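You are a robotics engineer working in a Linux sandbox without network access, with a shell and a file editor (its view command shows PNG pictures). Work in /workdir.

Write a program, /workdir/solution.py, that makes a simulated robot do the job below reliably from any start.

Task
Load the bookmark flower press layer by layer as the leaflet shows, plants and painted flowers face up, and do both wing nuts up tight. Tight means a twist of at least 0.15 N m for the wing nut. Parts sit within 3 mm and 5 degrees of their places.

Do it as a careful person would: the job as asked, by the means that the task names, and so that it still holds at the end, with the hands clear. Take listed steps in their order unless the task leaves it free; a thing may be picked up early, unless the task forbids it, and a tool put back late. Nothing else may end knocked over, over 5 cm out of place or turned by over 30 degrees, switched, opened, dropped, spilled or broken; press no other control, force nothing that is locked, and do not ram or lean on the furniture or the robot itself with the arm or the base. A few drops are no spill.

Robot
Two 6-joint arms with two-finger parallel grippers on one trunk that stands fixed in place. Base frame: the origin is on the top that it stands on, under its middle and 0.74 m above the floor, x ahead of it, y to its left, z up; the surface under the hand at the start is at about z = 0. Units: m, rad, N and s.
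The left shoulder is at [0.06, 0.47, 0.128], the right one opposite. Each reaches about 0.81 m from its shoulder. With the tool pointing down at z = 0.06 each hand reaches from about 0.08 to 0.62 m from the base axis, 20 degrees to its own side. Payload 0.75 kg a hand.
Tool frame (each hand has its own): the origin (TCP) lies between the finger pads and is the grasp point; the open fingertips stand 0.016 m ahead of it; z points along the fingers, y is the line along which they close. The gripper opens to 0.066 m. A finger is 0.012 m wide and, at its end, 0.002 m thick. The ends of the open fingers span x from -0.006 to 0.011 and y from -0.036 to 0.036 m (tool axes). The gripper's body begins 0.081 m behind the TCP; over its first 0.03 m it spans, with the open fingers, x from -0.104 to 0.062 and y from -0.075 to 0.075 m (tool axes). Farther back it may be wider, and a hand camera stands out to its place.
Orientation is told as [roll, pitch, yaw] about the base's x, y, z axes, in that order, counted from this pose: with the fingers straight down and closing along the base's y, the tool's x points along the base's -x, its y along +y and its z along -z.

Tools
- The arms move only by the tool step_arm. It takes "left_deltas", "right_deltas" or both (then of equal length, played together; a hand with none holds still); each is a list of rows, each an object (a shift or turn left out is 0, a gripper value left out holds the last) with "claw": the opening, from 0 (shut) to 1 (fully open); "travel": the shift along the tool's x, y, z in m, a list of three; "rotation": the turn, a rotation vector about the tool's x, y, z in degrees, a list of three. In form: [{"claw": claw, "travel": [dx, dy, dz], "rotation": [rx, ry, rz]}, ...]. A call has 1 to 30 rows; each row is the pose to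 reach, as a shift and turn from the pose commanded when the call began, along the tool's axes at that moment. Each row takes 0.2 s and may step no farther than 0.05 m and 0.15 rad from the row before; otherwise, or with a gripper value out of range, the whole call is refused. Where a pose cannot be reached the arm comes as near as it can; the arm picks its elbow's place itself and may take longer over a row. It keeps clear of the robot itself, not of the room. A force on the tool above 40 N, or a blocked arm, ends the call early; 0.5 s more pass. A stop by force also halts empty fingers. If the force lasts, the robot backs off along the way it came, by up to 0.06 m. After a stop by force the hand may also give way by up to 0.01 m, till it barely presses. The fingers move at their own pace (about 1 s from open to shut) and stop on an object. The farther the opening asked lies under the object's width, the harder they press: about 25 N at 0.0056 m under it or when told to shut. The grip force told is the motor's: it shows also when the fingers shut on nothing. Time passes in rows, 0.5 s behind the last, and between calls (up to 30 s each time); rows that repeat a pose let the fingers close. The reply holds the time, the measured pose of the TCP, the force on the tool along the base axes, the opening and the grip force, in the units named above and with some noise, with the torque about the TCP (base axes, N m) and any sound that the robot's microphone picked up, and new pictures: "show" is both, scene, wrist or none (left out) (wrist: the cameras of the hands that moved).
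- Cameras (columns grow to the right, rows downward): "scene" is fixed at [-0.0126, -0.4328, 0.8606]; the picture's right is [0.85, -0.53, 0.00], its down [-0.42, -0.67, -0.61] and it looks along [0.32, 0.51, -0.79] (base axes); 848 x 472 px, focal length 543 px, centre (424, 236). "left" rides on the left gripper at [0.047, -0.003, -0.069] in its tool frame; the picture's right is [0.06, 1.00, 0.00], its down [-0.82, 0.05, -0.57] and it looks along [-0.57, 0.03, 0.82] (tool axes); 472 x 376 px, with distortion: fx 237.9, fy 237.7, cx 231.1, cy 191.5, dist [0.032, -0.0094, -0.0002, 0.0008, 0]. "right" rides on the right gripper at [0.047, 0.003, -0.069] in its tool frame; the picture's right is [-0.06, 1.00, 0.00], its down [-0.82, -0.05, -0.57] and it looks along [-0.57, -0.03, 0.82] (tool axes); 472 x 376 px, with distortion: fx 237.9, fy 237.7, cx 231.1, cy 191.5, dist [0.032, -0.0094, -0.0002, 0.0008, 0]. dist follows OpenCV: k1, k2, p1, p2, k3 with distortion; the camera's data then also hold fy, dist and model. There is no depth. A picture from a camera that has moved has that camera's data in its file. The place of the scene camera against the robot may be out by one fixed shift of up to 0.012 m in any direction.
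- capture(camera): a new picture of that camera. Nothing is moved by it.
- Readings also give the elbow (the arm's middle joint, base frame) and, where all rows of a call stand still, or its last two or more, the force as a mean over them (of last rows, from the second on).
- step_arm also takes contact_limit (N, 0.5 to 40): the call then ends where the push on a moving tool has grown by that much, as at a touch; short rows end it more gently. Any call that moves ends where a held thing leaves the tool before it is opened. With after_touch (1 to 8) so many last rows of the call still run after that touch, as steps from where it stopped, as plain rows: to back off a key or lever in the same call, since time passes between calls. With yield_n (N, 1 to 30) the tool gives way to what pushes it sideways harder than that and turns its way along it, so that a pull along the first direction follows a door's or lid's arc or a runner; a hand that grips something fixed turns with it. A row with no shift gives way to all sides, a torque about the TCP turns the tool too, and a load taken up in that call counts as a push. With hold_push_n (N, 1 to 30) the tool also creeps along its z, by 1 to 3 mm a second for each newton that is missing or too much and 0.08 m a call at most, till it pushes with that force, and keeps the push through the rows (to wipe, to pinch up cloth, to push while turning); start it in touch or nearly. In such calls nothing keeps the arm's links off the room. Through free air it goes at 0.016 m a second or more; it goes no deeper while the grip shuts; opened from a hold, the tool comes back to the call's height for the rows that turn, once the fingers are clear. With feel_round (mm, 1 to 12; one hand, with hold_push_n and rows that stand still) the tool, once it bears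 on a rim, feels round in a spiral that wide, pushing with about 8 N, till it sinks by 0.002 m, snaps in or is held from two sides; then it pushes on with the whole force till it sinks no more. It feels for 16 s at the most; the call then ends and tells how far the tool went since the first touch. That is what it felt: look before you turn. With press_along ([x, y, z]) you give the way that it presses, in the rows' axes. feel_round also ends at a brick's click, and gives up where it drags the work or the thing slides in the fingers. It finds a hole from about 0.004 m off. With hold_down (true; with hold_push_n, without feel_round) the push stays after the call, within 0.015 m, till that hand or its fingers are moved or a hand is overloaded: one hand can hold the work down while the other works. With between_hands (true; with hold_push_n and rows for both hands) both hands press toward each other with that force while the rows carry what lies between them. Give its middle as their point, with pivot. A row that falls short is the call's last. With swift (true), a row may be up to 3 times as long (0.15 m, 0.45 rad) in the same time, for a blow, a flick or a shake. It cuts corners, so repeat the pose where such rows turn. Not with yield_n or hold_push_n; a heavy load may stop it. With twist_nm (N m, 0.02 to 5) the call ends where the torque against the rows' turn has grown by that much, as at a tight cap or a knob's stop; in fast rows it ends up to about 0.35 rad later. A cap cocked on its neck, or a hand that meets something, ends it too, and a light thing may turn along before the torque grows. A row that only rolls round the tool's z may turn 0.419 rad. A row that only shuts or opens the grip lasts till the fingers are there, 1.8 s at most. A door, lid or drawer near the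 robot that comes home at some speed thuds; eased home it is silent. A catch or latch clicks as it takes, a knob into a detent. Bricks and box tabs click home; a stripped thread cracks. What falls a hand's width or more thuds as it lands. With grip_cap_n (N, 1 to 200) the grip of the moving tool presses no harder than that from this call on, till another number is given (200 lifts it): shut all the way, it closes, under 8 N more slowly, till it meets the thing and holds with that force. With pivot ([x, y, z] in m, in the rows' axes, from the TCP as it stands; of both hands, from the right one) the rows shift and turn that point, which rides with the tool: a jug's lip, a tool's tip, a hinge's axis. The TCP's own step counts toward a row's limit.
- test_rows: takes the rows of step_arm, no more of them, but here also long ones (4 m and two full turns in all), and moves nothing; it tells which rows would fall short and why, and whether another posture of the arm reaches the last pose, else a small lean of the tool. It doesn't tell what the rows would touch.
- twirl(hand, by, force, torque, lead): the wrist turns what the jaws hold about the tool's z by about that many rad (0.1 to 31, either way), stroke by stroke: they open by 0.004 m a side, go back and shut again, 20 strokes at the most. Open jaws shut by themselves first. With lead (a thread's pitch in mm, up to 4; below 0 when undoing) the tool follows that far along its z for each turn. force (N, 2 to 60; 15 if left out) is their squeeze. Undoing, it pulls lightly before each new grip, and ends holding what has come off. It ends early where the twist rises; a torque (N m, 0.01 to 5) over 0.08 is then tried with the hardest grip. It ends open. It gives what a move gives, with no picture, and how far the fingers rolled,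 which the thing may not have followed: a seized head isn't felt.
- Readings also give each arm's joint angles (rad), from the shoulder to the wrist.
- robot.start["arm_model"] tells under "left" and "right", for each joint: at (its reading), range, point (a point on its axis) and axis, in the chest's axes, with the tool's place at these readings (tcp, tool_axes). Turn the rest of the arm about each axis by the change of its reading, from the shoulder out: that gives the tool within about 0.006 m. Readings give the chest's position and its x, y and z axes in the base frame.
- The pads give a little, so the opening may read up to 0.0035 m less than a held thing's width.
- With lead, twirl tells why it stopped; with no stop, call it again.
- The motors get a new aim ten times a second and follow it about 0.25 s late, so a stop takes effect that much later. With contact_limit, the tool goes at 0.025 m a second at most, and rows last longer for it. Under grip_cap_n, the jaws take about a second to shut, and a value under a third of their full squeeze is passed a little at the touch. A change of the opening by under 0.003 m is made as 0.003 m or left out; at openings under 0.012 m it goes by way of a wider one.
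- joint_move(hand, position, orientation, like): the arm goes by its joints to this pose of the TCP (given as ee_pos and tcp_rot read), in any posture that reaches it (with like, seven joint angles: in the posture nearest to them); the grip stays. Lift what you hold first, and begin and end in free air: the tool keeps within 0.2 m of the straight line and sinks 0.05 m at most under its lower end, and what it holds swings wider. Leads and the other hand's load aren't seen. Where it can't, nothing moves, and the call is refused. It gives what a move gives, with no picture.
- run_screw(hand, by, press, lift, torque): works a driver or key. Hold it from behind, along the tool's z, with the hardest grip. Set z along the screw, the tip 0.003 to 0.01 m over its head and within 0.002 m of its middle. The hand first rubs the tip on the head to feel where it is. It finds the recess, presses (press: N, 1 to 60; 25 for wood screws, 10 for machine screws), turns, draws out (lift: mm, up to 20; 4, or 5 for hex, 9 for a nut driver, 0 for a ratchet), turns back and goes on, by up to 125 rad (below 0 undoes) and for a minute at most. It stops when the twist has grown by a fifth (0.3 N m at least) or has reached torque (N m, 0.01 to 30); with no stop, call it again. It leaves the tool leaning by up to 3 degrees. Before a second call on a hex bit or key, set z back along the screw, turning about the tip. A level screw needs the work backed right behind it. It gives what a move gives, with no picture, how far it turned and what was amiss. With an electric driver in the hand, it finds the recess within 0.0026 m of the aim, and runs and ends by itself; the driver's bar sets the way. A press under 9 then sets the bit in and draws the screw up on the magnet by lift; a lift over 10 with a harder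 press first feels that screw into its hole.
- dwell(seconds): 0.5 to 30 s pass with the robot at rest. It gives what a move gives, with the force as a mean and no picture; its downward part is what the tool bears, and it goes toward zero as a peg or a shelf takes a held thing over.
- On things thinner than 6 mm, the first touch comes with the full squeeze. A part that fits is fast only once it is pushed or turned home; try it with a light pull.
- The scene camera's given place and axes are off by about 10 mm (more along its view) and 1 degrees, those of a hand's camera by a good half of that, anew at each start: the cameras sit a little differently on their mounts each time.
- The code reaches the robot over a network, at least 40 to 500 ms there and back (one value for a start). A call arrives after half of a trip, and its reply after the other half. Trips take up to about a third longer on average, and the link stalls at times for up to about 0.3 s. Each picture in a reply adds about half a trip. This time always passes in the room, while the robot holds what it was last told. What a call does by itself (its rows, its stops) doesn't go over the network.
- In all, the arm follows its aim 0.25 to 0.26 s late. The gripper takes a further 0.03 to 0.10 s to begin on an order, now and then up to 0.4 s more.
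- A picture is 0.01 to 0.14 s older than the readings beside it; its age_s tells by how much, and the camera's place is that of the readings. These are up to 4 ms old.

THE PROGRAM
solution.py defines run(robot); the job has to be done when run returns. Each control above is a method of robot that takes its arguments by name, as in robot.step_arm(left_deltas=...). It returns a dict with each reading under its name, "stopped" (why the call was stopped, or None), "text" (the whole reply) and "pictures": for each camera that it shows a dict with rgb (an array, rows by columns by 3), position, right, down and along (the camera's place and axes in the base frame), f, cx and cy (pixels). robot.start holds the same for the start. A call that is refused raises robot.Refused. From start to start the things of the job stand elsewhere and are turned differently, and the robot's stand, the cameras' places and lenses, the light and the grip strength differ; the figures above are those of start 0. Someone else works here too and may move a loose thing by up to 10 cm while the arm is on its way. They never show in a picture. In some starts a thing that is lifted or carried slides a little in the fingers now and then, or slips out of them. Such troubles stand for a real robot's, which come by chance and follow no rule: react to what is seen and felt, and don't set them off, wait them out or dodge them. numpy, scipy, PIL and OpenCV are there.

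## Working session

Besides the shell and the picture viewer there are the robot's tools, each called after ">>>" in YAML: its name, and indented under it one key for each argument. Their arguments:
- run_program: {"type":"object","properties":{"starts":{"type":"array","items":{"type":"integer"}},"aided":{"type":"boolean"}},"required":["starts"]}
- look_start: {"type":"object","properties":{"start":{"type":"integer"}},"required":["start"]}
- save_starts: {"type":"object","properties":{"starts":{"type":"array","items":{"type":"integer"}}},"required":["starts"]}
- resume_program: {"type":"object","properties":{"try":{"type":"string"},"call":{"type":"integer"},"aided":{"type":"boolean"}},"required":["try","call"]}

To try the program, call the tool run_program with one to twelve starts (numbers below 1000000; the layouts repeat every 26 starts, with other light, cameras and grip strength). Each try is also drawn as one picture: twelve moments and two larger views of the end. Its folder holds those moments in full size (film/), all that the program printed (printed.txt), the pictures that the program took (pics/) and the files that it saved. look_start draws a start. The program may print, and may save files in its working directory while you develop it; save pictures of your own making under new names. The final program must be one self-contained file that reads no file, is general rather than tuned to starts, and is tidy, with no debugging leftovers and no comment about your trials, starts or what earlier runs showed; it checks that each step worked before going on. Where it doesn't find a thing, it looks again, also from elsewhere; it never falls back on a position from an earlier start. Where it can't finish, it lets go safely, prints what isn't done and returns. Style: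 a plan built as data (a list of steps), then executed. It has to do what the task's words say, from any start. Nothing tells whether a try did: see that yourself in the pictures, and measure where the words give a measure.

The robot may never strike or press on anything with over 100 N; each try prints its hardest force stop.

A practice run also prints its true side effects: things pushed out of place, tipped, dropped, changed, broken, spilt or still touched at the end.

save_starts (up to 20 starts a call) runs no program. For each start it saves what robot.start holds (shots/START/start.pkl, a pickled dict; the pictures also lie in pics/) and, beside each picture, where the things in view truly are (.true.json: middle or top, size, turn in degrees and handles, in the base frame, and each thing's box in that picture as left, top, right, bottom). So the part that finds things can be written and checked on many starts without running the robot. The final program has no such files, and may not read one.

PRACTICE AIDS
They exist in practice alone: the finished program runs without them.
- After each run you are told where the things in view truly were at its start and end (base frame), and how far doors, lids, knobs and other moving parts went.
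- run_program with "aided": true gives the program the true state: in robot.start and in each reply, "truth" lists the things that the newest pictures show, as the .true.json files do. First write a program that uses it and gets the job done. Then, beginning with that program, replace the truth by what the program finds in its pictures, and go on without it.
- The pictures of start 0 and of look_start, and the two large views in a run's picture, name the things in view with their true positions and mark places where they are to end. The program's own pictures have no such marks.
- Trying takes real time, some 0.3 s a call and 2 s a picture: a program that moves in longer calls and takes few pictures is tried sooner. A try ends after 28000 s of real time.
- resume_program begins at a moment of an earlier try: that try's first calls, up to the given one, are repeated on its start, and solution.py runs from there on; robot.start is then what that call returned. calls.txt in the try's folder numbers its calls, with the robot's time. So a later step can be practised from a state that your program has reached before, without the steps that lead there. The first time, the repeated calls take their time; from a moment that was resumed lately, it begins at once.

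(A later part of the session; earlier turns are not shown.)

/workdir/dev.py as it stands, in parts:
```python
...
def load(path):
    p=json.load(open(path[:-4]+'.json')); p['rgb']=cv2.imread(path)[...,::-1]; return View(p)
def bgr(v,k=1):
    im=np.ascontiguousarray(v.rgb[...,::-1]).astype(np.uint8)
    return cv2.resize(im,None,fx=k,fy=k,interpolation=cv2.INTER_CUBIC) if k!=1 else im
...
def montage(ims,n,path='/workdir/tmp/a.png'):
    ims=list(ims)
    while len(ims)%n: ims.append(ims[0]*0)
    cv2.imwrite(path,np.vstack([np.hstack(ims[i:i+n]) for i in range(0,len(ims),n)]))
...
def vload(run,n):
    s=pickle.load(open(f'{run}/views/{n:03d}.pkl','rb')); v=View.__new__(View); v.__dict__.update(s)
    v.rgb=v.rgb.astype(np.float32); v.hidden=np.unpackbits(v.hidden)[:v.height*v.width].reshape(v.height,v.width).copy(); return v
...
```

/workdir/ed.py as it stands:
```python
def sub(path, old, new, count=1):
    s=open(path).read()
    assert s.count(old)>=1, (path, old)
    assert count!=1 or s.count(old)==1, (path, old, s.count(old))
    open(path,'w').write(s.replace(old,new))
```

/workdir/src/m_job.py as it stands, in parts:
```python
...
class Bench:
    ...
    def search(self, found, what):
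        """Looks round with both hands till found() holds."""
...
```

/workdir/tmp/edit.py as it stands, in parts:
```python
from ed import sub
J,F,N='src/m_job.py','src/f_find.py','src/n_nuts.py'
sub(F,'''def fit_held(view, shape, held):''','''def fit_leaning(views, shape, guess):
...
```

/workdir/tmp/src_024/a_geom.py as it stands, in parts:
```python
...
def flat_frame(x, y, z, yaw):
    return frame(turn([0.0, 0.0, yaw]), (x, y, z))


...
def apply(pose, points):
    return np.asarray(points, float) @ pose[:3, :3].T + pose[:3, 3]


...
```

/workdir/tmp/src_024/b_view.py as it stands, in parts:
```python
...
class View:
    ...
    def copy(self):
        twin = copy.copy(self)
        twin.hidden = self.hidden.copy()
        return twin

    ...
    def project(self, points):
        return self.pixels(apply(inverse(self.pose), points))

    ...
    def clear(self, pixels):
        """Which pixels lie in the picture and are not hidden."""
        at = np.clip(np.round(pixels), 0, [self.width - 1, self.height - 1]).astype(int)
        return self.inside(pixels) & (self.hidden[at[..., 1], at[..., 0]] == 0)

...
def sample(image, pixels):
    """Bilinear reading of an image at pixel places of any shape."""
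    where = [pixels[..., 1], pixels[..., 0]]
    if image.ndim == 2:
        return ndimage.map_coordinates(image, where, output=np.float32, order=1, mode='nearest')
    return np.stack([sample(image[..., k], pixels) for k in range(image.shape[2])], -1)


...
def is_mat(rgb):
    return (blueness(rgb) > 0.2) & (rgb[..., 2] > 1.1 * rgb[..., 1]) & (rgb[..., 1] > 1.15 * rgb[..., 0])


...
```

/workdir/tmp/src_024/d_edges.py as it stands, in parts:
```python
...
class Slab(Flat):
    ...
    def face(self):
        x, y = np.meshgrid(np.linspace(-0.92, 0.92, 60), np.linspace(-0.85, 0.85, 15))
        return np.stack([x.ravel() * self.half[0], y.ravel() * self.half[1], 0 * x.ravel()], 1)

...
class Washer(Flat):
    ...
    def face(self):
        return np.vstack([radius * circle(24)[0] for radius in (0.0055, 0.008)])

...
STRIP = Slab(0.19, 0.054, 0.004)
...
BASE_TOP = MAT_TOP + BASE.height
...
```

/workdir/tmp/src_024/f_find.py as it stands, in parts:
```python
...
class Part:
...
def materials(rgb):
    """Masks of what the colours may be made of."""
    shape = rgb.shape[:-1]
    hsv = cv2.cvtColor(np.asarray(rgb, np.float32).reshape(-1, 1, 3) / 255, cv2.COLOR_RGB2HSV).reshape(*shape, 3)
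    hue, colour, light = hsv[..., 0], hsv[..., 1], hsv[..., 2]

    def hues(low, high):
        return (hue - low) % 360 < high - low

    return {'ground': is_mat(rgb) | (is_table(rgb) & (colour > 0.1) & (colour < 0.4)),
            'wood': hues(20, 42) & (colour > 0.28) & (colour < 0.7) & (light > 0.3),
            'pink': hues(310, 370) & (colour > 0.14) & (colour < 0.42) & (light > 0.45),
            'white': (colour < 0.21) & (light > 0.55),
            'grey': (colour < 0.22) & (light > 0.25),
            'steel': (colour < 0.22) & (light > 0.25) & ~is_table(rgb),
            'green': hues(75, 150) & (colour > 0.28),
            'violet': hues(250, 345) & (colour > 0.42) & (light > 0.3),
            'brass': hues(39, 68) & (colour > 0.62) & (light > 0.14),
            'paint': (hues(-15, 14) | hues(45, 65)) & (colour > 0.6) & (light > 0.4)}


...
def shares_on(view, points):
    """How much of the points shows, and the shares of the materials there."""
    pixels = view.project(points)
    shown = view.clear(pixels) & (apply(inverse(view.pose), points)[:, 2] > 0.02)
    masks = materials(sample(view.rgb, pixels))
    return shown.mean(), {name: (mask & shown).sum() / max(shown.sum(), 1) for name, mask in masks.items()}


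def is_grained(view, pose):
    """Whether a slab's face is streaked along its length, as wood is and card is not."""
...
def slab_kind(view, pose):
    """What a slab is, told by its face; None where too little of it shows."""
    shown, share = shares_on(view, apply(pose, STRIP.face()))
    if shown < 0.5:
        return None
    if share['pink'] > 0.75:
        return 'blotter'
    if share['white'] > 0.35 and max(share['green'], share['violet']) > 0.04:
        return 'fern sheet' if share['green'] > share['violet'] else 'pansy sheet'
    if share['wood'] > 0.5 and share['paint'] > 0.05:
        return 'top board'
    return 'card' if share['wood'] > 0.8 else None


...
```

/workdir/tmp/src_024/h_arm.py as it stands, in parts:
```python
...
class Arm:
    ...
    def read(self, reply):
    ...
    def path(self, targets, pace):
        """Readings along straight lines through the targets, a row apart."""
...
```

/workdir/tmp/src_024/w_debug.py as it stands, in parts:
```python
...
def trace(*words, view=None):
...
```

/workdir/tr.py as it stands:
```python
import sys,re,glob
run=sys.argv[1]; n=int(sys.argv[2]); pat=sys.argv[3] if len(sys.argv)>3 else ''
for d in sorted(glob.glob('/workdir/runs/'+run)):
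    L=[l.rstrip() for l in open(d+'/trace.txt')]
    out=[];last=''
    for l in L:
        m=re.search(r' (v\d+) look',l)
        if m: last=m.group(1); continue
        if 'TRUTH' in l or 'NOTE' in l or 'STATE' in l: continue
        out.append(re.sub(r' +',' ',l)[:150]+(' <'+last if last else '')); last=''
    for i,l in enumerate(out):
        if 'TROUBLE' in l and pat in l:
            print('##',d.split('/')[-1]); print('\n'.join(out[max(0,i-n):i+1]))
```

View /workdir/tmp/a.png

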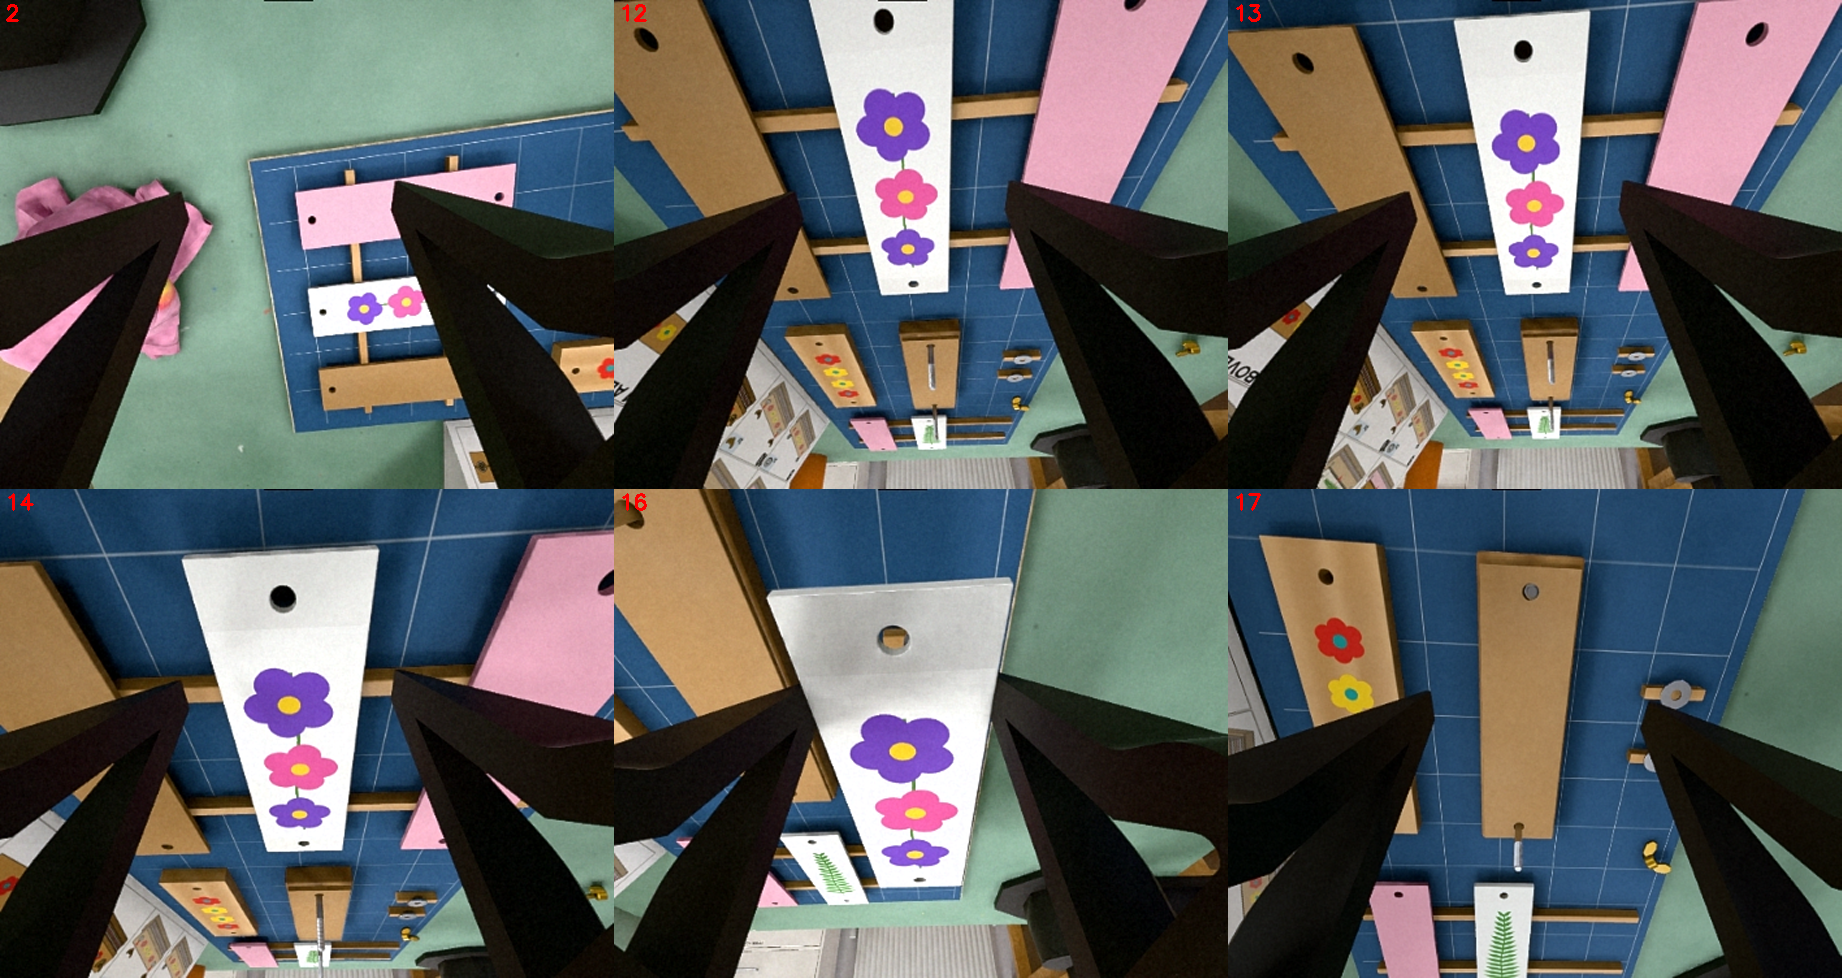

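```bash
cd /workdir && for d in runs/021_* runs/024_*; do echo -n "${d#runs/} "; grep " look " $d/trace.txt | awk '{for(i=1;i<=NF;i++){if($i=="n")n=$(i+1); if($i=="odd")o=$(i+1)}; h=$5; c[h]++; if(c[h]<=3) printf "%s%d:n%d,o%d ", substr(h,1,1),c[h],n,o; if(o>30) big++; if(n<150) few++} END{print "odd>30:",big+0,"few:",few+0, "of",NR}'; done
```

```text
021_start1 l1:n801,o1 r1:n960,o0 l2:n1886,o2 l3:n1444,o6 r2:n1611,o3 r3:n1270,o2 odd>30: 0 few: 0 of 224
021_start10 l1:n744,o0 r1:n1061,o0 l2:n1942,o3 l3:n1396,o1 r2:n1599,o1 r3:n1248,o2 odd>30: 0 few: 0 of 139
021_start12 l1:n900,o0 r1:n871,o0 l2:n2069,o1 l3:n1477,o3 r2:n1492,o2 r3:n1269,o5 odd>30: 0 few: 0 of 207
021_start14 r1:n539,o0 l1:n1254,o0 l2:n2008,o2 l3:n1476,o2 r2:n1037,o3 r3:n1028,o3 odd>30: 0 few: 0 of 220
021_start15 l1:n916,o0 r1:n963,o0 l2:n2127,o4 l3:n1375,o6 r2:n1509,o2 r3:n1203,o6 odd>30: 0 few: 0 of 210
021_start17 l1:n858,o0 r1:n924,o0 l2:n1991,o1 l3:n1518,o3 r2:n1630,o4 r3:n1322,o2 odd>30: 0 few: 0 of 252
021_start2 l1:n823,o0 r1:n895,o0 l2:n1871,o3 l3:n1393,o8 r2:n1390,o2 r3:n1117,o2 odd>30: 0 few: 0 of 193
021_start20 l1:n1054,o0 r1:n790,o0 l2:n2012,o1 l3:n1402,o4 r2:n1551,o2 r3:n1276,o1 odd>30: 0 few: 0 of 207
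021_start21 l1:n800,o0 r1:n944,o0 l2:n2077,o1 l3:n1424,o5 r2:n1505,o5 r3:n1197,o5 odd>30: 0 few: 0 of 160
021_start24 l1:n829,o0 r1:n1058,o0 l2:n2023,o1 l3:n1384,o2 r2:n1478,o2 r3:n1291,o2 odd>30: 0 few: 0 of 264
021_start3 l1:n763,o0 r1:n1009,o0 l2:n2082,o2 l3:n1480,o6 r2:n1656,o4 r3:n1273,o3 odd>30: 0 few: 0 of 184
021_start4 l1:n1024,o0 r1:n1034,o0 l2:n2199,o2 l3:n1496,o7 r2:n1666,o4 r3:n1276,o4 odd>30: 0 few: 0 of 214
024_start26 r1:n772,o0 l1:n1010,o0 l2:n1819,o2 l3:n1445,o1 r2:n1565,o6 r3:n1295,o4 odd>30: 0 few: 2 of 191
024_start31 l1:n942,o0 r1:n1055,o0 l2:n2012,o5 l3:n1407,o13 r2:n1638,o1 r3:n1386,o4 odd>30: 1 few: 0 of 180
024_start32 l1:n890,o0 r1:n993,o0 l2:n1905,o1 l3:n1497,o3 r2:n1613,o2 r3:n1277,o1 odd>30: 2 few: 1 of 201
024_start33 l1:n851,o0 r1:n940,o0 l2:n2017,o0 l3:n1384,o3 r2:n1547,o2 r3:n1287,o2 odd>30: 0 few: 0 of 207
024_start34 l1:n837,o0 r1:n917,o0 l2:n2078,o5 l3:n1594,o1 r2:n1456,o5 r3:n1330,o5 odd>30: 0 few: 2 of 168
024_start35 l1:n809,o0 r1:n1143,o0 l2:n1855,o4 l3:n1446,o7 r2:n1643,o2 r3:n1336,o3 odd>30: 0 few: 2 of 166
024_start37 l1:n968,o0 r1:n962,o0 l2:n2089,o2 l3:n1504,o4 r2:n1624,o2 r3:n1287,o4 odd>30: 2 few: 2 of 215
024_start39 l1:n958,o0 r1:n1038,o0 l2:n1844,o2 l3:n1278,o4 r2:n1531,o3 r3:n1240,o1 odd>30: 2 few: 0 of 185
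024_start42 l1:n1003,o0 r1:n1050,o0 l2:n1937,o1 l3:n1514,o3 r2:n1464,o2 r3:n1216,o3 odd>30: 0 few: 0 of 231
024_start44 l1:n676,o4 r1:n1028,o0 l2:n1969,o11 l3:n1387,o6 r2:n1631,o1 r3:n1300,o2 odd>30: 0 few: 0 of 204
024_start45 l1:n1198,o0 r1:n440,o19 l2:n2024,o2 l3:n1452,o2 r2:n1079,o93 r3:n1093,o98 odd>30: 65 few: 0 of 97
024_start48 r1:n631,o0 l1:n1192,o0 l2:n2071,o1 l3:n1429,o5 r2:n1040,o1 r3:n952,o1 odd>30: 0 few: 0 of 200
```

```bash
cd /workdir && python tr.py '024_start[234][0-46-9]' 6 "" | cut -c1-170; python tr.py '024_start35' 4 "" | cut -c1-170
```

```text
## 024_start26
c279 t636 press [-15.7 1.2] 1.00 [-15.6 1.2] 89.93 1.00 ['1.00', '1.00', '1.00']
c280 t638 held [ 0.2 -0.1 -0.7 -1.2 -11.4 -2. ] 0.97 <v104
c285 t646 settle 5 worst 0.80
c286 t0 held [ 0. -0. 0.1 -3.7 5.4 -1.3] 0.99 <v105
c288 t0 held [ -1.5 0.1 0.5 -1.9 -107. -2.6] 0.97 <v106
c288 t0 dipped [-1.1 -0.7 -1.7] [86.9 47.7] [-6.1 -7.6 -0.4]
c289 t651 TROUBLE the wing nut has tipped in the fingers
## 024_start32
c86 t0 held [-0.005 0.008 0.037 0.332 0.653 -0.145] 0.93 <v25
c88 t0 held [ 0. -0. -0. -4.3 -0.3 0.2] 0.87 <v26
c88 t0 entry [ 0. -0.1 -5.9 0.3 -0.1 -9.3] pitch 0.00 [-4.5 -6.9 0.9]
c89 t169 lower [ 1. 0.2 7.4 1. 3. -2.3] [11.5 14.3 -1.9]
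c90 t171 lower [ 0.8 -0.2 0.1 0.7 2.8 -3.3] [0.9 0.4 3.6]
c92 t175 in place? [0.824 0.845 0.001 0.476 0.846 0. ] 0.83 (None, np.False_) <v27
c92 t175 TROUBLE the blotter does not lie in its place
## 024_start32
c336 t700 press [-13.5 0.7] 0.98 [-13.7 0.4] 89.66 1.00 ['1.00', '1.00', '1.00']
c337 t702 held [ 0.1 0.1 -0.4 -5.4 -7. -4.4] 0.99 <v113
c343 t711 settle 6 worst 0.94
c344 t0 held [-0.1 -0. 0.1 0.2 -0.5 -2.5] 0.99 <v114
c346 t0 held [ -0.9 0. 0. 1. -67. 2.4] 0.99 <v115
c346 t0 dipped [-1. -0.6 -1.5] [66.8 31.1] [-5.9 -7.6 -0.2]
c347 t716 TROUBLE the wing nut has tipped in the fingers
## 024_start33
c326 t629 take nut right lean 38 moved [ -0.2 0.1 -0.1 8.8 -11.1 9. ] grip [ 1.7 -0. 11.3] 0.275130690731319 <v123
c327 t630 settle 1 worst 0.82
c329 t633 settle 1 worst 0.85
c330 t635 gripped 0.0319 off [ 0.8 -0.3 -0.1 -4.8 -5.5 -6.1]
c331 t637 held [ 0.7 0.5 0.1 18.5 5.6 -15.7] 0.86 <v124
c331 t637 set down (-0.11, 0.08) axis [0.1 0. 1. ] wings [-0.2 1. -0. ] 0 0.5623410141587405
c332 t642 TROUBLE the right arm stopped: stopped in row 6 (right hand): the held thing left the tool; the commanded pose is now the measured one
## 024_start37
c214 t467 take nut left lean 0 moved [ -0.2 -0.2 -0.3 -3.7 0.5 -10.9] grip [3. 0. 9.7] 0.0 <v79
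c216 t471 settle 2 worst 0.31
c219 t476 settle 2 worst 0.52
c220 t478 gripped 0.0325 off [ 0.7 0.2 0. -5.6 -4.2 2.9]
c221 t480 held [ 0.1 -0.1 -0.2 -13.5 14.2 6.4] 1.00 <v80
c221 t480 set down (-0.11, 0.08) axis [-1. 0. 0.] wings [-0. -1. -0.3] -1.5707963267948966 0.0035711875016369633
c222 t484 TROUBLE the left arm stopped: stopped in row 4 (left hand): the held thing left the tool; the commanded pose is now the measured one
## 024_start37
c222 t484 TROUBLE the left arm stopped: stopped in row 4 (left hand): the held thing left the tool; the commanded pose is now the measured one
c229 t505 press [-16.1 0.5] 1.00 [-15.6 -0.1] 89.96 1.00 ['0.99', '0.99', '1.00'] <v81
c229 t505 noted [('wing nut', [-28.0, -18.0, 63.0])]
c231 t512 on bolt [ -2.8 -86.6 67.7] off [12.9 -3.4 1.5] 7 ['0.06', '0.17', '0.12'] <v83
c233 t519 noted [] <v85
c233 t519 noted [('wing nut', [287.0, -69.0, 7.0])]
c233 t519 TROUBLE a wing nut lies where no hand can get over it
## 024_start37
c276 t667 take nut right lean 38 moved [-0.1 -0. -0.2 5.5 4. 4.3] grip [ 1.3 0. 11.8] 0.14999999999999988 <v105
c277 t669 settle 1 worst 0.35
c279 t673 settle 1 worst 0.72
c280 t675 gripped 0.0319 off [ 0.2 0.7 0.9 -0.3 0.2 7. ]
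c281 t678 held [ 0.3 0.4 -0.4 2.6 -26.2 -1.1] 0.93 <v106
c281 t678 set down (-0.11, -0.08) axis [ 0.1 -0.1 1. ] wings [-0.717 -0.697 -0.024] 0 0.4195292190646752
c282 t683 TROUBLE the right arm stopped: stopped in row 9 (right hand): the held thing left the tool; the commanded pose is now the measured one
## 024_start37
c402 t0 press [-13.1 0.8] 1.00 [-13.1 0.8] 89.82 0.00 ['0.00', '0.00', '0.00'] <v159
c402 t0 === STEP ('fasten', 'wing nut', 1)
c408 t1058 noted [('wing nut', [-108.0, -86.0, 5.0])] <v161
c408 t1058 noted [('wing nut', [-105.0, -83.0, 12.0])]
c410 t1069 noted [('wing nut', [-106.0, -84.0, 7.0])] <v163
c410 t1069 noted [('wing nut', [288.0, -75.0, 6.0])]
c410 t1069 TROUBLE a wing nut lies where no hand can get over it
## 024_start37
c423 t1122 settle 2 worst 0.73
c427 t1128 settle 3 worst 0.50
c428 t1131 gripped 0.0316 off [ 0.3 0. -0. -0.3 16.6 -6.6]
c429 t1133 held [-0.1 0. -0.9 -2.1 -7.6 -8.4] 0.84 <v170
c429 t1133 set down (-0.11, 0.08) axis [0.1 0.1 1. ] wings [ 0.703 -0.711 -0.017] 0 0.8958728770244397
c431 t1144 held [ -0.1 0.1 0.2 -31. -29.4 6.1] 0.79 <v171
c433 t1148 TROUBLE the right arm stopped: stopped in row 1 (right hand): the held thing left the tool; the commanded pose is now the measured one
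## 024_start42
c288 t538 press [-15.3 -0.7] 0.92 [-15.9 -1.2] 89.66 1.00 ['1.00', '1.00', '1.00']
c289 t540 held [ -0. -0.2 -0.3 1.3 -6.8 -12.9] 0.87 <v108
c298 t550 settle 9 worst 1.17
c299 t0 held [-0.2 -0. 0.2 -1.7 -3.1 -8.3] 0.86 <v109
c303 t0 held [ 0.5 -0.1 -0.3 -5.9 35.1 -7.4] 0.87 <v110
c303 t0 dipped [-0. 0.4 -1.4] [-20.9 -0. ] [-3.8 -5.1 2. ]
c304 t558 TROUBLE the right arm stopped: stopped in row 7 (right hand): the held thing left the tool; the commanded pose is now the measured one
## 024_start44
c75 t0 held [-0.054 -0.004 -0.001 0.277 -0.026 0.258] 0.88 <v26
c75 t0 entry [ 0.4 -0.4 -3.5 0.1 -0.4 -5.4] pitch 0.00 [-5.2 -7.9 -0.3]
c76 t141 lower [ 1.4 0.7 20.8 2.6 -5.3 4.1] [0.8 1.8 4.1]
c77 t143 lower [ 0.7 0.3 9.3 0.8 -2.3 -2.5] [ 0.2 -1.3 4.9]
c78 t145 lower [ 0.3 0.6 1. 2.8 -1.2 3.8] [1.1 1.5 4.7]
c80 t148 in place? [-0.305 0.851 0.001 0.344 0.85 0.001] 0.85 (None, np.False_) <v27
c80 t148 TROUBLE the blotter does not lie in its place
## 024_start44
c218 t430 nut [-181. -56.3 7.1] axis [ 0.2 -1. 0. ] wings [1. 0.2 0. ] 0.82
c218 t430 plan 1.21 -1.5707963267948966 pinch 0.10
c220 t443 take nut right lean 0 moved [ 0. 0. -0.3 11.3 -4.2 -6.4] grip [ 3. -0. 16.] 0.4 <v86
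c222 t446 settle 2 worst 0.37
c227 t452 settle 4 worst 0.97
c228 t455 gripped 0.0223 off [-2.2 -0.2 1.2 -0.6 -2.2 4.5]
c228 t455 TROUBLE the fingers did not close on the part
## 024_start48
c187 t320 press [-15.1 -0.1] 0.92 [-15.3 -0.3] 89.99 0.64 ['0.64', '0.56', '0.64']
c189 t323 held [-0.1 0. -0. 3.4 45.2 -0. ] 0.98 <v65
c193 t328 settle 4 worst 0.57
c194 t0 held [ -0.2 -0.1 0.2 2.3 -161.6 -0.1] 0.85 <v66
c196 t0 held [ 0.1 0. -0.1 5.2 -8.3 0.3] 0.85 <v67
c196 t0 entry [ 0.5 -0.4 -1.4] pitch 0.14 [-10. 17.8 0.8]
c197 t331 TROUBLE the left arm cannot reach [-0.012 -0.086 0.121]
## 024_start35
c33 t68 grasp pansy sheet right [ -5. -255. 21.] 90.01229316665696 held [-59. 0. 7.] cost 1.00 <v13
c34 t69 settle 1 worst 0.65
c35 t71 settle 0 worst 0.96
c36 t73 gripped 0.0534 off [-0.1 0.1 0.4 1.6 -0.9 -0.1]
c37 t76 TROUBLE the right arm stopped: stopped in row 6 (right hand): the held thing left the tool; the commanded pose is now the measured one
```

```bash
cd /workdir && cat > exp/e19.py <<'EOF'
import glob,re,json,pickle,numpy as np
MATY={0:.035,20:.035,14:.085,19:.085,22:.085}
lifts=slips=0
for run in sorted(glob.glob('runs/02[014]_*')):
    s=int(run.split('start')[1]); L=open(run+'/trace.txt').read().split('\n')
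    T={}
    for f in glob.glob('shots/%d/pics/*.true.json'%(s%26)):
        for t in json.load(open(f)) if isinstance(json.load(open(f)),list) else json.load(open(f)).get('things',[]):
            c=t.get('centre') or t.get('middle')
            if c: T.setdefault(t['name'],set()).add((round(c[0]*1e3-375),round((c[1]-MATY.get(s%26,-.015))*1e3)))
    names={'card':'corrugated card','pansy sheet':'pansy sheet','blotter':'pink blotter','fern sheet':'fern sheet','top board':'painted top board','washer':'washer'}
    trouble=False; first=True
    for i,l in enumerate(L):
        if '=== STEP' in l: trouble=False; first=True
        if 'TROUBLE' in l: trouble=True
        m=re.search(r'grasp (.*?) (left|right) \[(.*?)\]',l)
        n=re.search(r't\d+ nut \[(.*?)\]',l)
        if (m or n) and not trouble and first:
            first=False
            name=names[m.group(1)] if m else 'wing nut'
            p=np.array([float(x) for x in (m.group(3) if m else n.group(1)).split()])[:2]
            d=min([np.linalg.norm(p-q) for q in T.get(name,[])],default=-1)
            if d>(4 if m else 14) or d<0: print(run,name,p,T.get(name))
        if 'take nut' in l:
            seg=[]
            for k in L[i+1:]:
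                if 'take nut' in k or 'STEP' in k or re.search(r't\d+ nut \[',k): break
                seg.append(k)
            t='\n'.join(seg)
            if 'set down' in t or ('gripped' in t and 'press [' not in t.split('TROUBLE')[0]):
                lifts+=1; slips+= 'left the tool' in t or 'slipped' in t
print(lifts,slips)
EOF
python exp/e19.py
```

```text
runs/021_start4 painted top board [ 99.5 100.5] {(95, 0)}
runs/024_start26 wing nut [-112.6 -117.2] {(-95, 83), (-236, -135)}
runs/024_start45 pansy sheet [   0.3 -279.4] {(-5, -255)}
135 11
```

```bash
cd /workdir && grep -n "top board" runs/021_start4/trace.txt | cut -c1-200 | head -8; grep -n " nut \[\|STEP ('fasten" runs/024_start26/trace.txt | cut -c1-150; cat > exp/e20.py <<'EOF'
import glob,re,numpy as np
for run in sorted(glob.glob('runs/02[014]_*')):
    L=[l for l in open(run+'/trace.txt').read().split('\n') if 'TRUTH' not in l]
    allslips=sum(('left the tool' in l or 'slipped' in l) and 'TROUBLE' in l for l in L)
    out=[]
    for i,l in enumerate(L):
        if 'take nut' in l:
            seg=[]
            for k in L[i+1:]:
                if 'take nut' in k or 'STEP' in k or re.search(r't\d+ nut \[',k): break
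                seg.append(k)
                if 'TROUBLE' in k: break
            t='\n'.join(seg)
            if 'left the tool' in t or 'slipped' in t:
                out.append('   '+re.sub(r' +',' ',re.sub(r'moved \[.*?\]','',l))[:70]+' | '+' ; '.join(re.sub(r' +',' ',k)[:60] for k in seg if 'look' not in k and 'settle' not in k and 'NOTE' not in k)[:330])
    if allslips: print(run,allslips); print('\n'.join(out))
EOF
python exp/e20.py
```

```text
40:c27 t58 noted [('top board', [95.0, -20.0, 20.0]), ('blotter', [-100.0, -255.0, 21.0]), ('pansy sheet', [-5.0, -255.0, 21.0])]
104:c79 t139 noted [('card', [90.0, -255.0, 21.0]), ('top board', [95.0, -0.0, 20.0])]
134:c109 t188 noted [('top board', [95.0, 21.0, 20.0]), ('blotter', [90.0, 255.0, 21.0]), ('fern sheet', [-5.0, 255.0, 21.0])]
163:c132 t225 noted [('top board', [95.0, 0.0, 20.0]), ('blotter', [90.0, 255.0, 21.0])]
191:c153 t256 === STEP ('lay', 'top board', 0)
193:c155 t266 noted [('top board', [95.0, -0.0, 20.0])]
195:c156 t269 noted [('top board', [95.0, 0.0, 20.0])]
198:c158 t274 noted [('top board', [99.0, 100.0, 20.0])]
273:c199 t421 === STEP ('fasten', 'wing nut', -1)
280:c202 t432 nut [-90.5  90.4  15. ] axis [-0.685 -0.728  0.023] wings [ 0.708 -0.658  0.255] 0.95
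299:c216 t482 nut [-134.2  -97.     8. ] axis [-0. -0.  1.] wings [-1.   0.3 -0. ] 0.95
318:c231 t529 nut [-229.4 -139.5    7.7] axis [-0.83   0.555 -0.052] wings [-0.557 -0.83   0.031] 0.79
337:c252 t585 nut [-110.1  -80.7    8. ] axis [ 0. -0.  1.] wings [-1.  0.  0.] 0.96
377:c289 t651    TRUTH wing nut [0.36, -0.047, 0.086] 117.0 6 
378:c289 t651    TRUTH wing nut [0.258, -0.075, 0.015] -150.0 90 
394:c301 t698 nut [-109.6  -78.     8. ] axis [ 0. -0.  1.] wings [ 1.  0. -0.] 0.94
493:c385 t0    TRUTH wing nut [0.362, -0.046, 0.069] -53.0 0 
494:c385 t0    TRUTH wing nut [0.258, -0.075, 0.015] -150.0 90 
497:c385 t0 === STEP ('fasten', 'wing nut', 1)
506:c393 t944 nut [-112.6 -117.2   15.1] axis [-0.503  0.864 -0.014] wings [0.822 0.483 0.301] 0.86
525:c410 t1006 nut [-110.8   77.5    7.9] axis [-0.  0.  1.] wings [ 0.3 -1.   0. ] 0.85
623:c496 t0    TRUTH wing nut [0.359, -0.045, 0.069] -54.0 0 
624:c496 t0    TRUTH wing nut [0.358, 0.121, 0.069] 145.0 0 
runs/020_start1 1

runs/020_start14 1

runs/020_start2 1
   c96 t187 take nut left lean -29.999999999999996 grip [ 0.9 -0. 11.5] 0 | c100 t194 gripped 0.0317 off [ 0.2 0. -0.2 -4.2 2. 5.8] ; c101 t196 held [ 0.4 0. -0.1 8.9 -5.3 -2.1] 0.97 ; c101 t196 set down (0.07, 0.11) [270. 46. 60.4 0. ] 1.067499 ; c102 t203 TROUBLE the left arm stopped: stopped in row 22 (l
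runs/021_start1 1
   c401 t800 take nut left lean 38 grip [ 0.9 0. 12.3] 0.4789274141064228 | c405 t805 gripped 0.0322 off [ 0.8 -0.5 1. 21.4 -7.7 8.8] ; c406 t807 held [ 0.6 -1. -0.1 -4.5 54.2 -9.5] 0.86 ; c406 t807 set down (-0.135, 0.1) [60. 46. 58.1] 0 0.86517459 ; c407 t812 TROUBLE the left arm stopped: stopped in row 7 (le
runs/021_start10 3

runs/021_start15 2
   c422 t800 take nut left lean 38 grip [ 1.7 0. 11.4] 0.0750000000000000 | c428 t808 gripped 0.0318 off [-0.4 1.1 -0.2 -0.3 2.8 2.4] ; c429 t809 held [ 0.2 -0.4 0.3 -5.3 22.4 -4.7] 0.72 ; c429 t809 set down (0.07, 0.11) [270. 46. 51.8] 0 0.40632227 ; c430 t818 held [ -0.1 0.1 -0.2 -7.6 0.2 -16.1] 0.85 ; c432 t821 TROUBLE the left arm stopped: stopped in row 2 (le
runs/021_start20 1
   c301 t558 take nut right lean -46 grip [ 4.7 0. 12.7] 0.31961434892265 | c306 t566 gripped 0.031 off [-0.1 -0.6 0.9 1.4 12.3 10.7] ; c307 t568 held [ 0.8 -0.3 -2.1 64. 26. -62.8] 0.89 ; c307 t568 set down (-0.11, -0.125) [330. -38. -46.8] 0 0.718 ; c308 t575 held [-0.7 -0. 1.2 9.6 -1.8 -6.9] 0.80 ; c311 t580 TROUBLE the right arm stopped: stopped in row 1 (r
runs/021_start24 3
   c465 t895 take nut left lean 0 grip [-3.8 0. 17.8] 2.2385542416285373 | c469 t901 gripped 0.0253 off [-0.4 0.3 0.5 5.4 2.5 -2.9] ; c470 t903 TROUBLE the left arm stopped: stopped in row 4 (le
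runs/021_start4 2
   c233 t413 take nut right lean 0 grip [-6.8 0. 9.7] 0.5982126136850795 | c239 t422 gripped 0.0203 off [-6.3 1.5 0.5 -2.1 2.2 7. ] ; c240 t423 TROUBLE the right arm stopped: stopped in row 3 (r
   c396 t807 take nut left lean 0 grip [-2.3 0.4 9.5] 0.33836095607835526 | c400 t813 gripped 0.0252 off [ 1. 1.5 0.2 -2.9 1.8 -0. ] ; c401 t815 held [ -1.7 -1.9 0.3 -172.8 176.5 -12.7] 0.95 ; c401 t815 set down (-0.135, 0.1) [180. 0. 91.9] None 0.00010 ; c402 t820 TROUBLE the left arm stopped: stopped in row 3 (le
runs/024_start33 1
   c326 t629 take nut right lean 38 grip [ 1.7 -0. 11.3] 0.27513069073131 | c330 t635 gripped 0.0319 off [ 0.8 -0.3 -0.1 -4.8 -5.5 -6.1] ; c331 t637 held [ 0.7 0.5 0.1 18.5 5.6 -15.7] 0.86 ; c331 t637 set down (-0.11, 0.08) axis [0.1 0. 1. ] wings [-0 ; c332 t642 TROUBLE the right arm stopped: stopped in row 6 (r
runs/024_start35 1

runs/024_start37 3
   c214 t467 take nut left lean 0 grip [3. 0. 9.7] 0.0 | c220 t478 gripped 0.0325 off [ 0.7 0.2 0. -5.6 -4.2 2.9] ; c221 t480 held [ 0.1 -0.1 -0.2 -13.5 14.2 6.4] 1.00 ; c221 t480 set down (-0.11, 0.08) axis [-1. 0. 0.] wings [-0. ; c222 t484 TROUBLE the left arm stopped: stopped in row 4 (le
   c276 t667 take nut right lean 38 grip [ 1.3 0. 11.8] 0.149999999999999 | c280 t675 gripped 0.0319 off [ 0.2 0.7 0.9 -0.3 0.2 7. ] ; c281 t678 held [ 0.3 0.4 -0.4 2.6 -26.2 -1.1] 0.93 ; c281 t678 set down (-0.11, -0.08) axis [ 0.1 -0.1 1. ] wings ; c282 t683 TROUBLE the right arm stopped: stopped in row 9 (r
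   c421 t1118 take nut right lean 38 grip [ 0.9 -0. 12.3] 0.2249999999999 | c428 t1131 gripped 0.0316 off [ 0.3 0. -0. -0.3 16.6 -6.6] ; c429 t1133 held [-0.1 0. -0.9 -2.1 -7.6 -8.4] 0.84 ; c429 t1133 set down (-0.11, 0.08) axis [0.1 0.1 1. ] wings [ ; c431 t1144 held [ -0.1 0.1 0.2 -31. -29.4 6.1] 0.79 ; c433 t1148 TROUBLE the right arm stopped: stopped in row 1 (
runs/024_start42 1
   c258 t493 take nut right lean 0 grip [-0. -0. 9.] 0.0 | c265 t502 gripped 0.0319 off [ 0.6 -0.2 0.6 2.8 -1.9 -5.2] ; c266 t504 held [-0.1 0.5 0.3 4. -4.8 -1.1] 0.99 ; c268 t514 held [-0.2 0.1 2. -5.2 8.1 5.7] 1.00 ; c268 t514 press [-16.5 -0.2] 0.98 [-15.8 0.4] 90.20 1.00 ['1 ; c269 t516 held [ 0.2 -0. -0.5 2.1 -3.9 -2.3] 0.97 ; c274 t0 held [-0. -0.1 0. 1.7 1.4 -1.9] 0.99 ; c276 t0 
```

```bash
cd /workdir && cat > exp/e21.py <<'EOF'
import sys,time,re
sys.path.insert(0,'/workdir')
from dev import *
ims=[]
for run in sorted(glob.glob('runs/02[14]_*')):
    L=open(run+'/trace.txt').read().split('\n'); last=None; step=None; out=[]
    for i,l in enumerate(L):
        m=re.search(r' v(\d+) look',l)
        if m: last=int(m.group(1))
        if 'STEP' in l: step=l.split("'")[3]
        if 'in place?' in l and step=='blotter' and 'press [' in L[i+1]+L[i-1]+' press [':
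            v=vload(run,last); k=next(x for x in L[i:] if ' press [' in x)
            m=re.search(r'\] [\d.]+ \[(.*?)\] ([\d.]+)',k); xy=np.array([float(x) for x in m.group(1).split()])/1e3
            n=sum('STEP' in x for x in L[:i])
            pose=flat_frame(*xy,BASE_TOP+.004*n,np.radians(float(m.group(2))))
            shown,sh=shares_on(v,apply(pose,STRIP.face()))
            px=v.project(apply(pose,STRIP.face())); c=sample(v.rgb,px[v.clear(px)])
            hsv=cv2.cvtColor(c.reshape(-1,1,3)/255,cv2.COLOR_RGB2HSV)[:,0]
            out.append('%.2f/%.2f S%s'%(shown,sh['pink'],np.round(np.percentile(hsv[:,1],[5,50,95]),2))+(' V%s'%np.round(np.percentile(hsv[:,2],[5,50,95]),2) if sh['pink']<.9 else ''))
            if 'None' in l: ims.append(bgr(v,1.3))
    print(run[-10:],out)
montage(ims,2)
EOF
python exp/e21.py
```

```text
021_start1 ['1.00/0.99 S[0.25 0.26 0.27]', '1.00/0.99 S[0.25 0.27 0.28]']
21_start10 ['1.00/0.99 S[0.27 0.27 0.28]', '1.00/0.99 S[0.26 0.28 0.29]']
21_start12 ['1.00/0.98 S[0.27 0.28 0.29]', '1.00/0.99 S[0.27 0.28 0.29]']
21_start14 ['1.00/0.99 S[0.18 0.21 0.27]', '1.00/0.99 S[0.22 0.23 0.25]']
21_start15 ['1.00/0.99 S[0.25 0.26 0.27]', '1.00/0.99 S[0.24 0.26 0.28]']
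21_start17 ['1.00/0.99 S[0.25 0.25 0.26]', '1.00/0.99 S[0.25 0.27 0.28]']
021_start2 ['1.00/0.98 S[0.26 0.27 0.28]', '1.00/0.99 S[0.25 0.26 0.28]']
21_start20 ['1.00/0.98 S[0.27 0.28 0.28]', '1.00/0.99 S[0.26 0.27 0.29]']
21_start21 ['1.00/0.99 S[0.25 0.26 0.28]', '1.00/0.99 S[0.25 0.27 0.29]']
21_start24 ['1.00/0.99 S[0.28 0.28 0.29]', '1.00/0.99 S[0.27 0.28 0.3 ]']
021_start3 ['1.00/0.99 S[0.24 0.25 0.26]', '1.00/0.99 S[0.23 0.25 0.27]']
021_start4 ['1.00/0.99 S[0.19 0.2  0.24]', '1.00/0.92 S[0.14 0.18 0.26]']
24_start26 ['1.00/0.98 S[0.14 0.16 0.21]', '1.00/0.99 S[0.25 0.27 0.28]']
24_start31 ['1.00/0.99 S[0.24 0.25 0.27]', '1.00/0.99 S[0.25 0.27 0.28]']
24_start32 ['1.00/0.62 S[0.13 0.14 0.17] V[0.92 0.93 0.93]', '0.99/0.90 S[0.14 0.15 0.17]', '1.00/0.99 S[0.18 0.21 0.26]']
24_start33 ['1.00/0.99 S[0.22 0.24 0.25]', '1.00/0.99 S[0.22 0.25 0.27]']
24_start34 ['1.00/0.98 S[0.25 0.26 0.28]', '1.00/0.99 S[0.25 0.27 0.29]']
24_start35 ['1.00/0.99 S[0.23 0.24 0.27]', '1.00/0.99 S[0.25 0.27 0.29]']
24_start37 ['1.00/0.99 S[0.19 0.2  0.24]', '1.00/0.99 S[0.23 0.25 0.27]']
24_start39 ['1.00/0.99 S[0.26 0.26 0.27]', '1.00/0.99 S[0.25 0.27 0.29]']
24_start42 ['1.00/0.99 S[0.26 0.27 0.28]', '1.00/0.99 S[0.26 0.27 0.28]']
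24_start44 ['1.00/0.21 S[0.1  0.12 0.18] V[0.99 0.99 0.99]', '0.83/0.99 S[0.17 0.19 0.2 ]', '1.00/0.99 S[0.23 0.25 0.27]']
24_start45 []
24_start48 ['1.00/0.99 S[0.25 0.27 0.28]', '1.00/0.99 S[0.25 0.26 0.27]']
```

View /workdir/tmp/a.png

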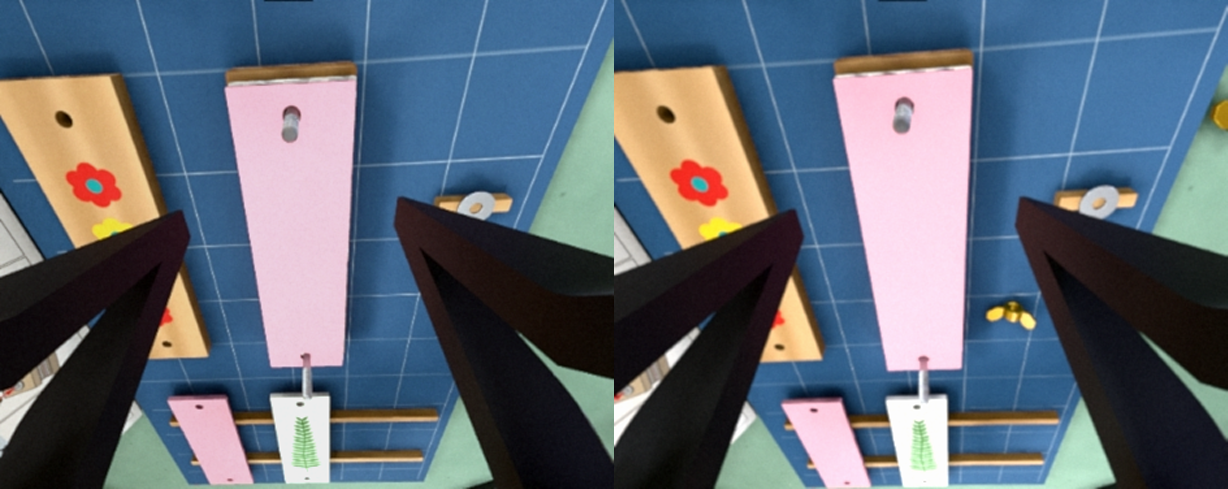

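```bash
cd /workdir && python - <<'EOF'
from ed import sub
f='src/f_find.py'
sub(f,"""            'pink': hues(310, 370) & (colour > 0.14) & (colour < 0.42) & (light > 0.45),
""","""            'pink': hues(295, 370) & (colour > np.where(glaring, 0.04, 0.12)) & (colour < 0.42) & (light > 0.35),
""")
sub(f,"""            'wood': hues(20, 42) & (colour > 0.28) & (colour < 0.7) & (light > 0.3),
""","""            'wood': hues(20, np.where(glaring, 56, 42)) & (colour > np.where(glaring, 0.2, 0.28)) & (colour < 0.7) & (light > 0.25),
""")
sub(f,"""    hue, colour, light = hsv[..., 0], hsv[..., 1], hsv[..., 2]
""","""    hue, colour, light = hsv[..., 0], hsv[..., 1], hsv[..., 2]
    glaring = light > 0.88
""")
sub(f,"""    if share['pink'] > 0.75:
        return 'blotter'
    if share['white'] > 0.35 and max(share['green'], share['violet']) > 0.04:
        return 'fern sheet' if share['green'] > share['violet'] else 'pansy sheet'
""","""    if share['white'] > 0.35 and max(share['green'], share['violet']) > 0.04:
        return 'fern sheet' if share['green'] > share['violet'] else 'pansy sheet'
    if share['pink'] > 0.75:
        return 'blotter'
""")
EOF
cat > exp/e22.py <<'EOF'
import sys,time,re,collections
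sys.path.insert(0,'/workdir')
from dev import *
C=collections.defaultdict(list); B=[]
for run in sorted(glob.glob('runs/02[14]_*')):
    L=open(run+'/trace.txt').read().split('\n'); last=None; step=None
    for i,l in enumerate(L):
        m=re.search(r' v(\d+) look',l)
        if m: last=int(m.group(1))
        if 'STEP' in l: step=l.split("'")[3]
        if 'in place?' in l and step!='washer' and ' press [' in L[i+1]:
            v=vload(run,last); k=L[i+1]
            m=re.search(r'\] [\d.]+ \[(.*?)\] ([\d.]+)',k); xy=np.array([float(x) for x in m.group(1).split()])/1e3
            n=sum('STEP' in x for x in L[:i])
            pose=flat_frame(*xy,BASE_TOP+.004*n+.008*(n==7),np.radians(float(m.group(2))))
            rgb=v.rgb.copy(); top=rgb.max()
            if n==1: B.append(int(np.median(rgb[is_mat(rgb)][:,2])))
            for g in (.55,.7,1,1.15,1.3):
                v.rgb=np.minimum(rgb*g,max(top,235)).astype(np.float32)
                ok=slab_kind(v,pose)==step and not(step=='card' and is_grained(v,pose))
                sh=shares_on(v,apply(pose,STRIP.face()))[1]
                C[step,g].append((ok,sh))
print(sorted(B))
for k in sorted(C):
    r=C[k]; keys={'card':['wood','paint'],'blotter':['pink'],'fern sheet':['white','green','violet'],'pansy sheet':['white','violet','green'],'top board':['wood','paint']}[k[0]]
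    print(k,'%d/%d'%(sum(o for o,_ in r),len(r)),' '.join('%s %.2f-%.2f'%(n,min(s[n] for _,s in r),max(s[n] for _,s in r)) for n in keys))
EOF
python exp/e22.py
```

```text
[89, 90, 91, 92, 95, 97, 98, 100, 100, 101, 102, 103, 106, 109, 110, 112, 114, 115, 115, 119, 119, 120, 120, 125]
('blotter', 0.55) 46/46 pink 0.98-0.99
('blotter', 0.7) 46/46 pink 0.98-0.99
('blotter', 1) 46/46 pink 0.99-1.00
('blotter', 1.15) 43/46 pink 0.07-1.00
('blotter', 1.3) 33/46 pink 0.01-1.00
('card', 0.55) 47/47 wood 0.97-0.99 paint 0.00-0.00
('card', 0.7) 47/47 wood 0.98-0.99 paint 0.00-0.00
('card', 1) 47/47 wood 0.98-0.99 paint 0.00-0.00
('card', 1.15) 47/47 wood 0.98-0.99 paint 0.00-0.00
('card', 1.3) 47/47 wood 0.90-0.99 paint 0.00-0.00
('fern sheet', 0.55) 0/23 white 0.00-0.00 green 0.13-0.18 violet 0.00-0.00
('fern sheet', 0.7) 22/23 white 0.00-0.81 green 0.13-0.18 violet 0.00-0.00
('fern sheet', 1) 23/23 white 0.78-0.82 green 0.13-0.18 violet 0.00-0.00
('fern sheet', 1.15) 23/23 white 0.79-0.83 green 0.13-0.18 violet 0.00-0.00
('fern sheet', 1.3) 23/23 white 0.80-0.85 green 0.12-0.18 violet 0.00-0.00
('pansy sheet', 0.55) 0/23 white 0.00-0.00 violet 0.23-0.27 green 0.00-0.00
('pansy sheet', 0.7) 23/23 white 0.38-0.68 violet 0.23-0.28 green 0.00-0.00
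('pansy sheet', 1) 23/23 white 0.64-0.69 violet 0.23-0.28 green 0.00-0.00
('pansy sheet', 1.15) 23/23 white 0.65-0.71 violet 0.16-0.28 green 0.00-0.00
('pansy sheet', 1.3) 23/23 white 0.66-0.73 violet 0.09-0.27 green 0.00-0.00
('top board', 0.55) 23/23 wood 0.73-0.76 paint 0.09-0.19
('top board', 0.7) 23/23 wood 0.73-0.76 paint 0.09-0.20
('top board', 1) 23/23 wood 0.74-0.85 paint 0.09-0.20
('top board', 1.15) 23/23 wood 0.54-0.85 paint 0.08-0.20
('top board', 1.3) 18/23 wood 0.10-0.77 paint 0.07-0.21
```

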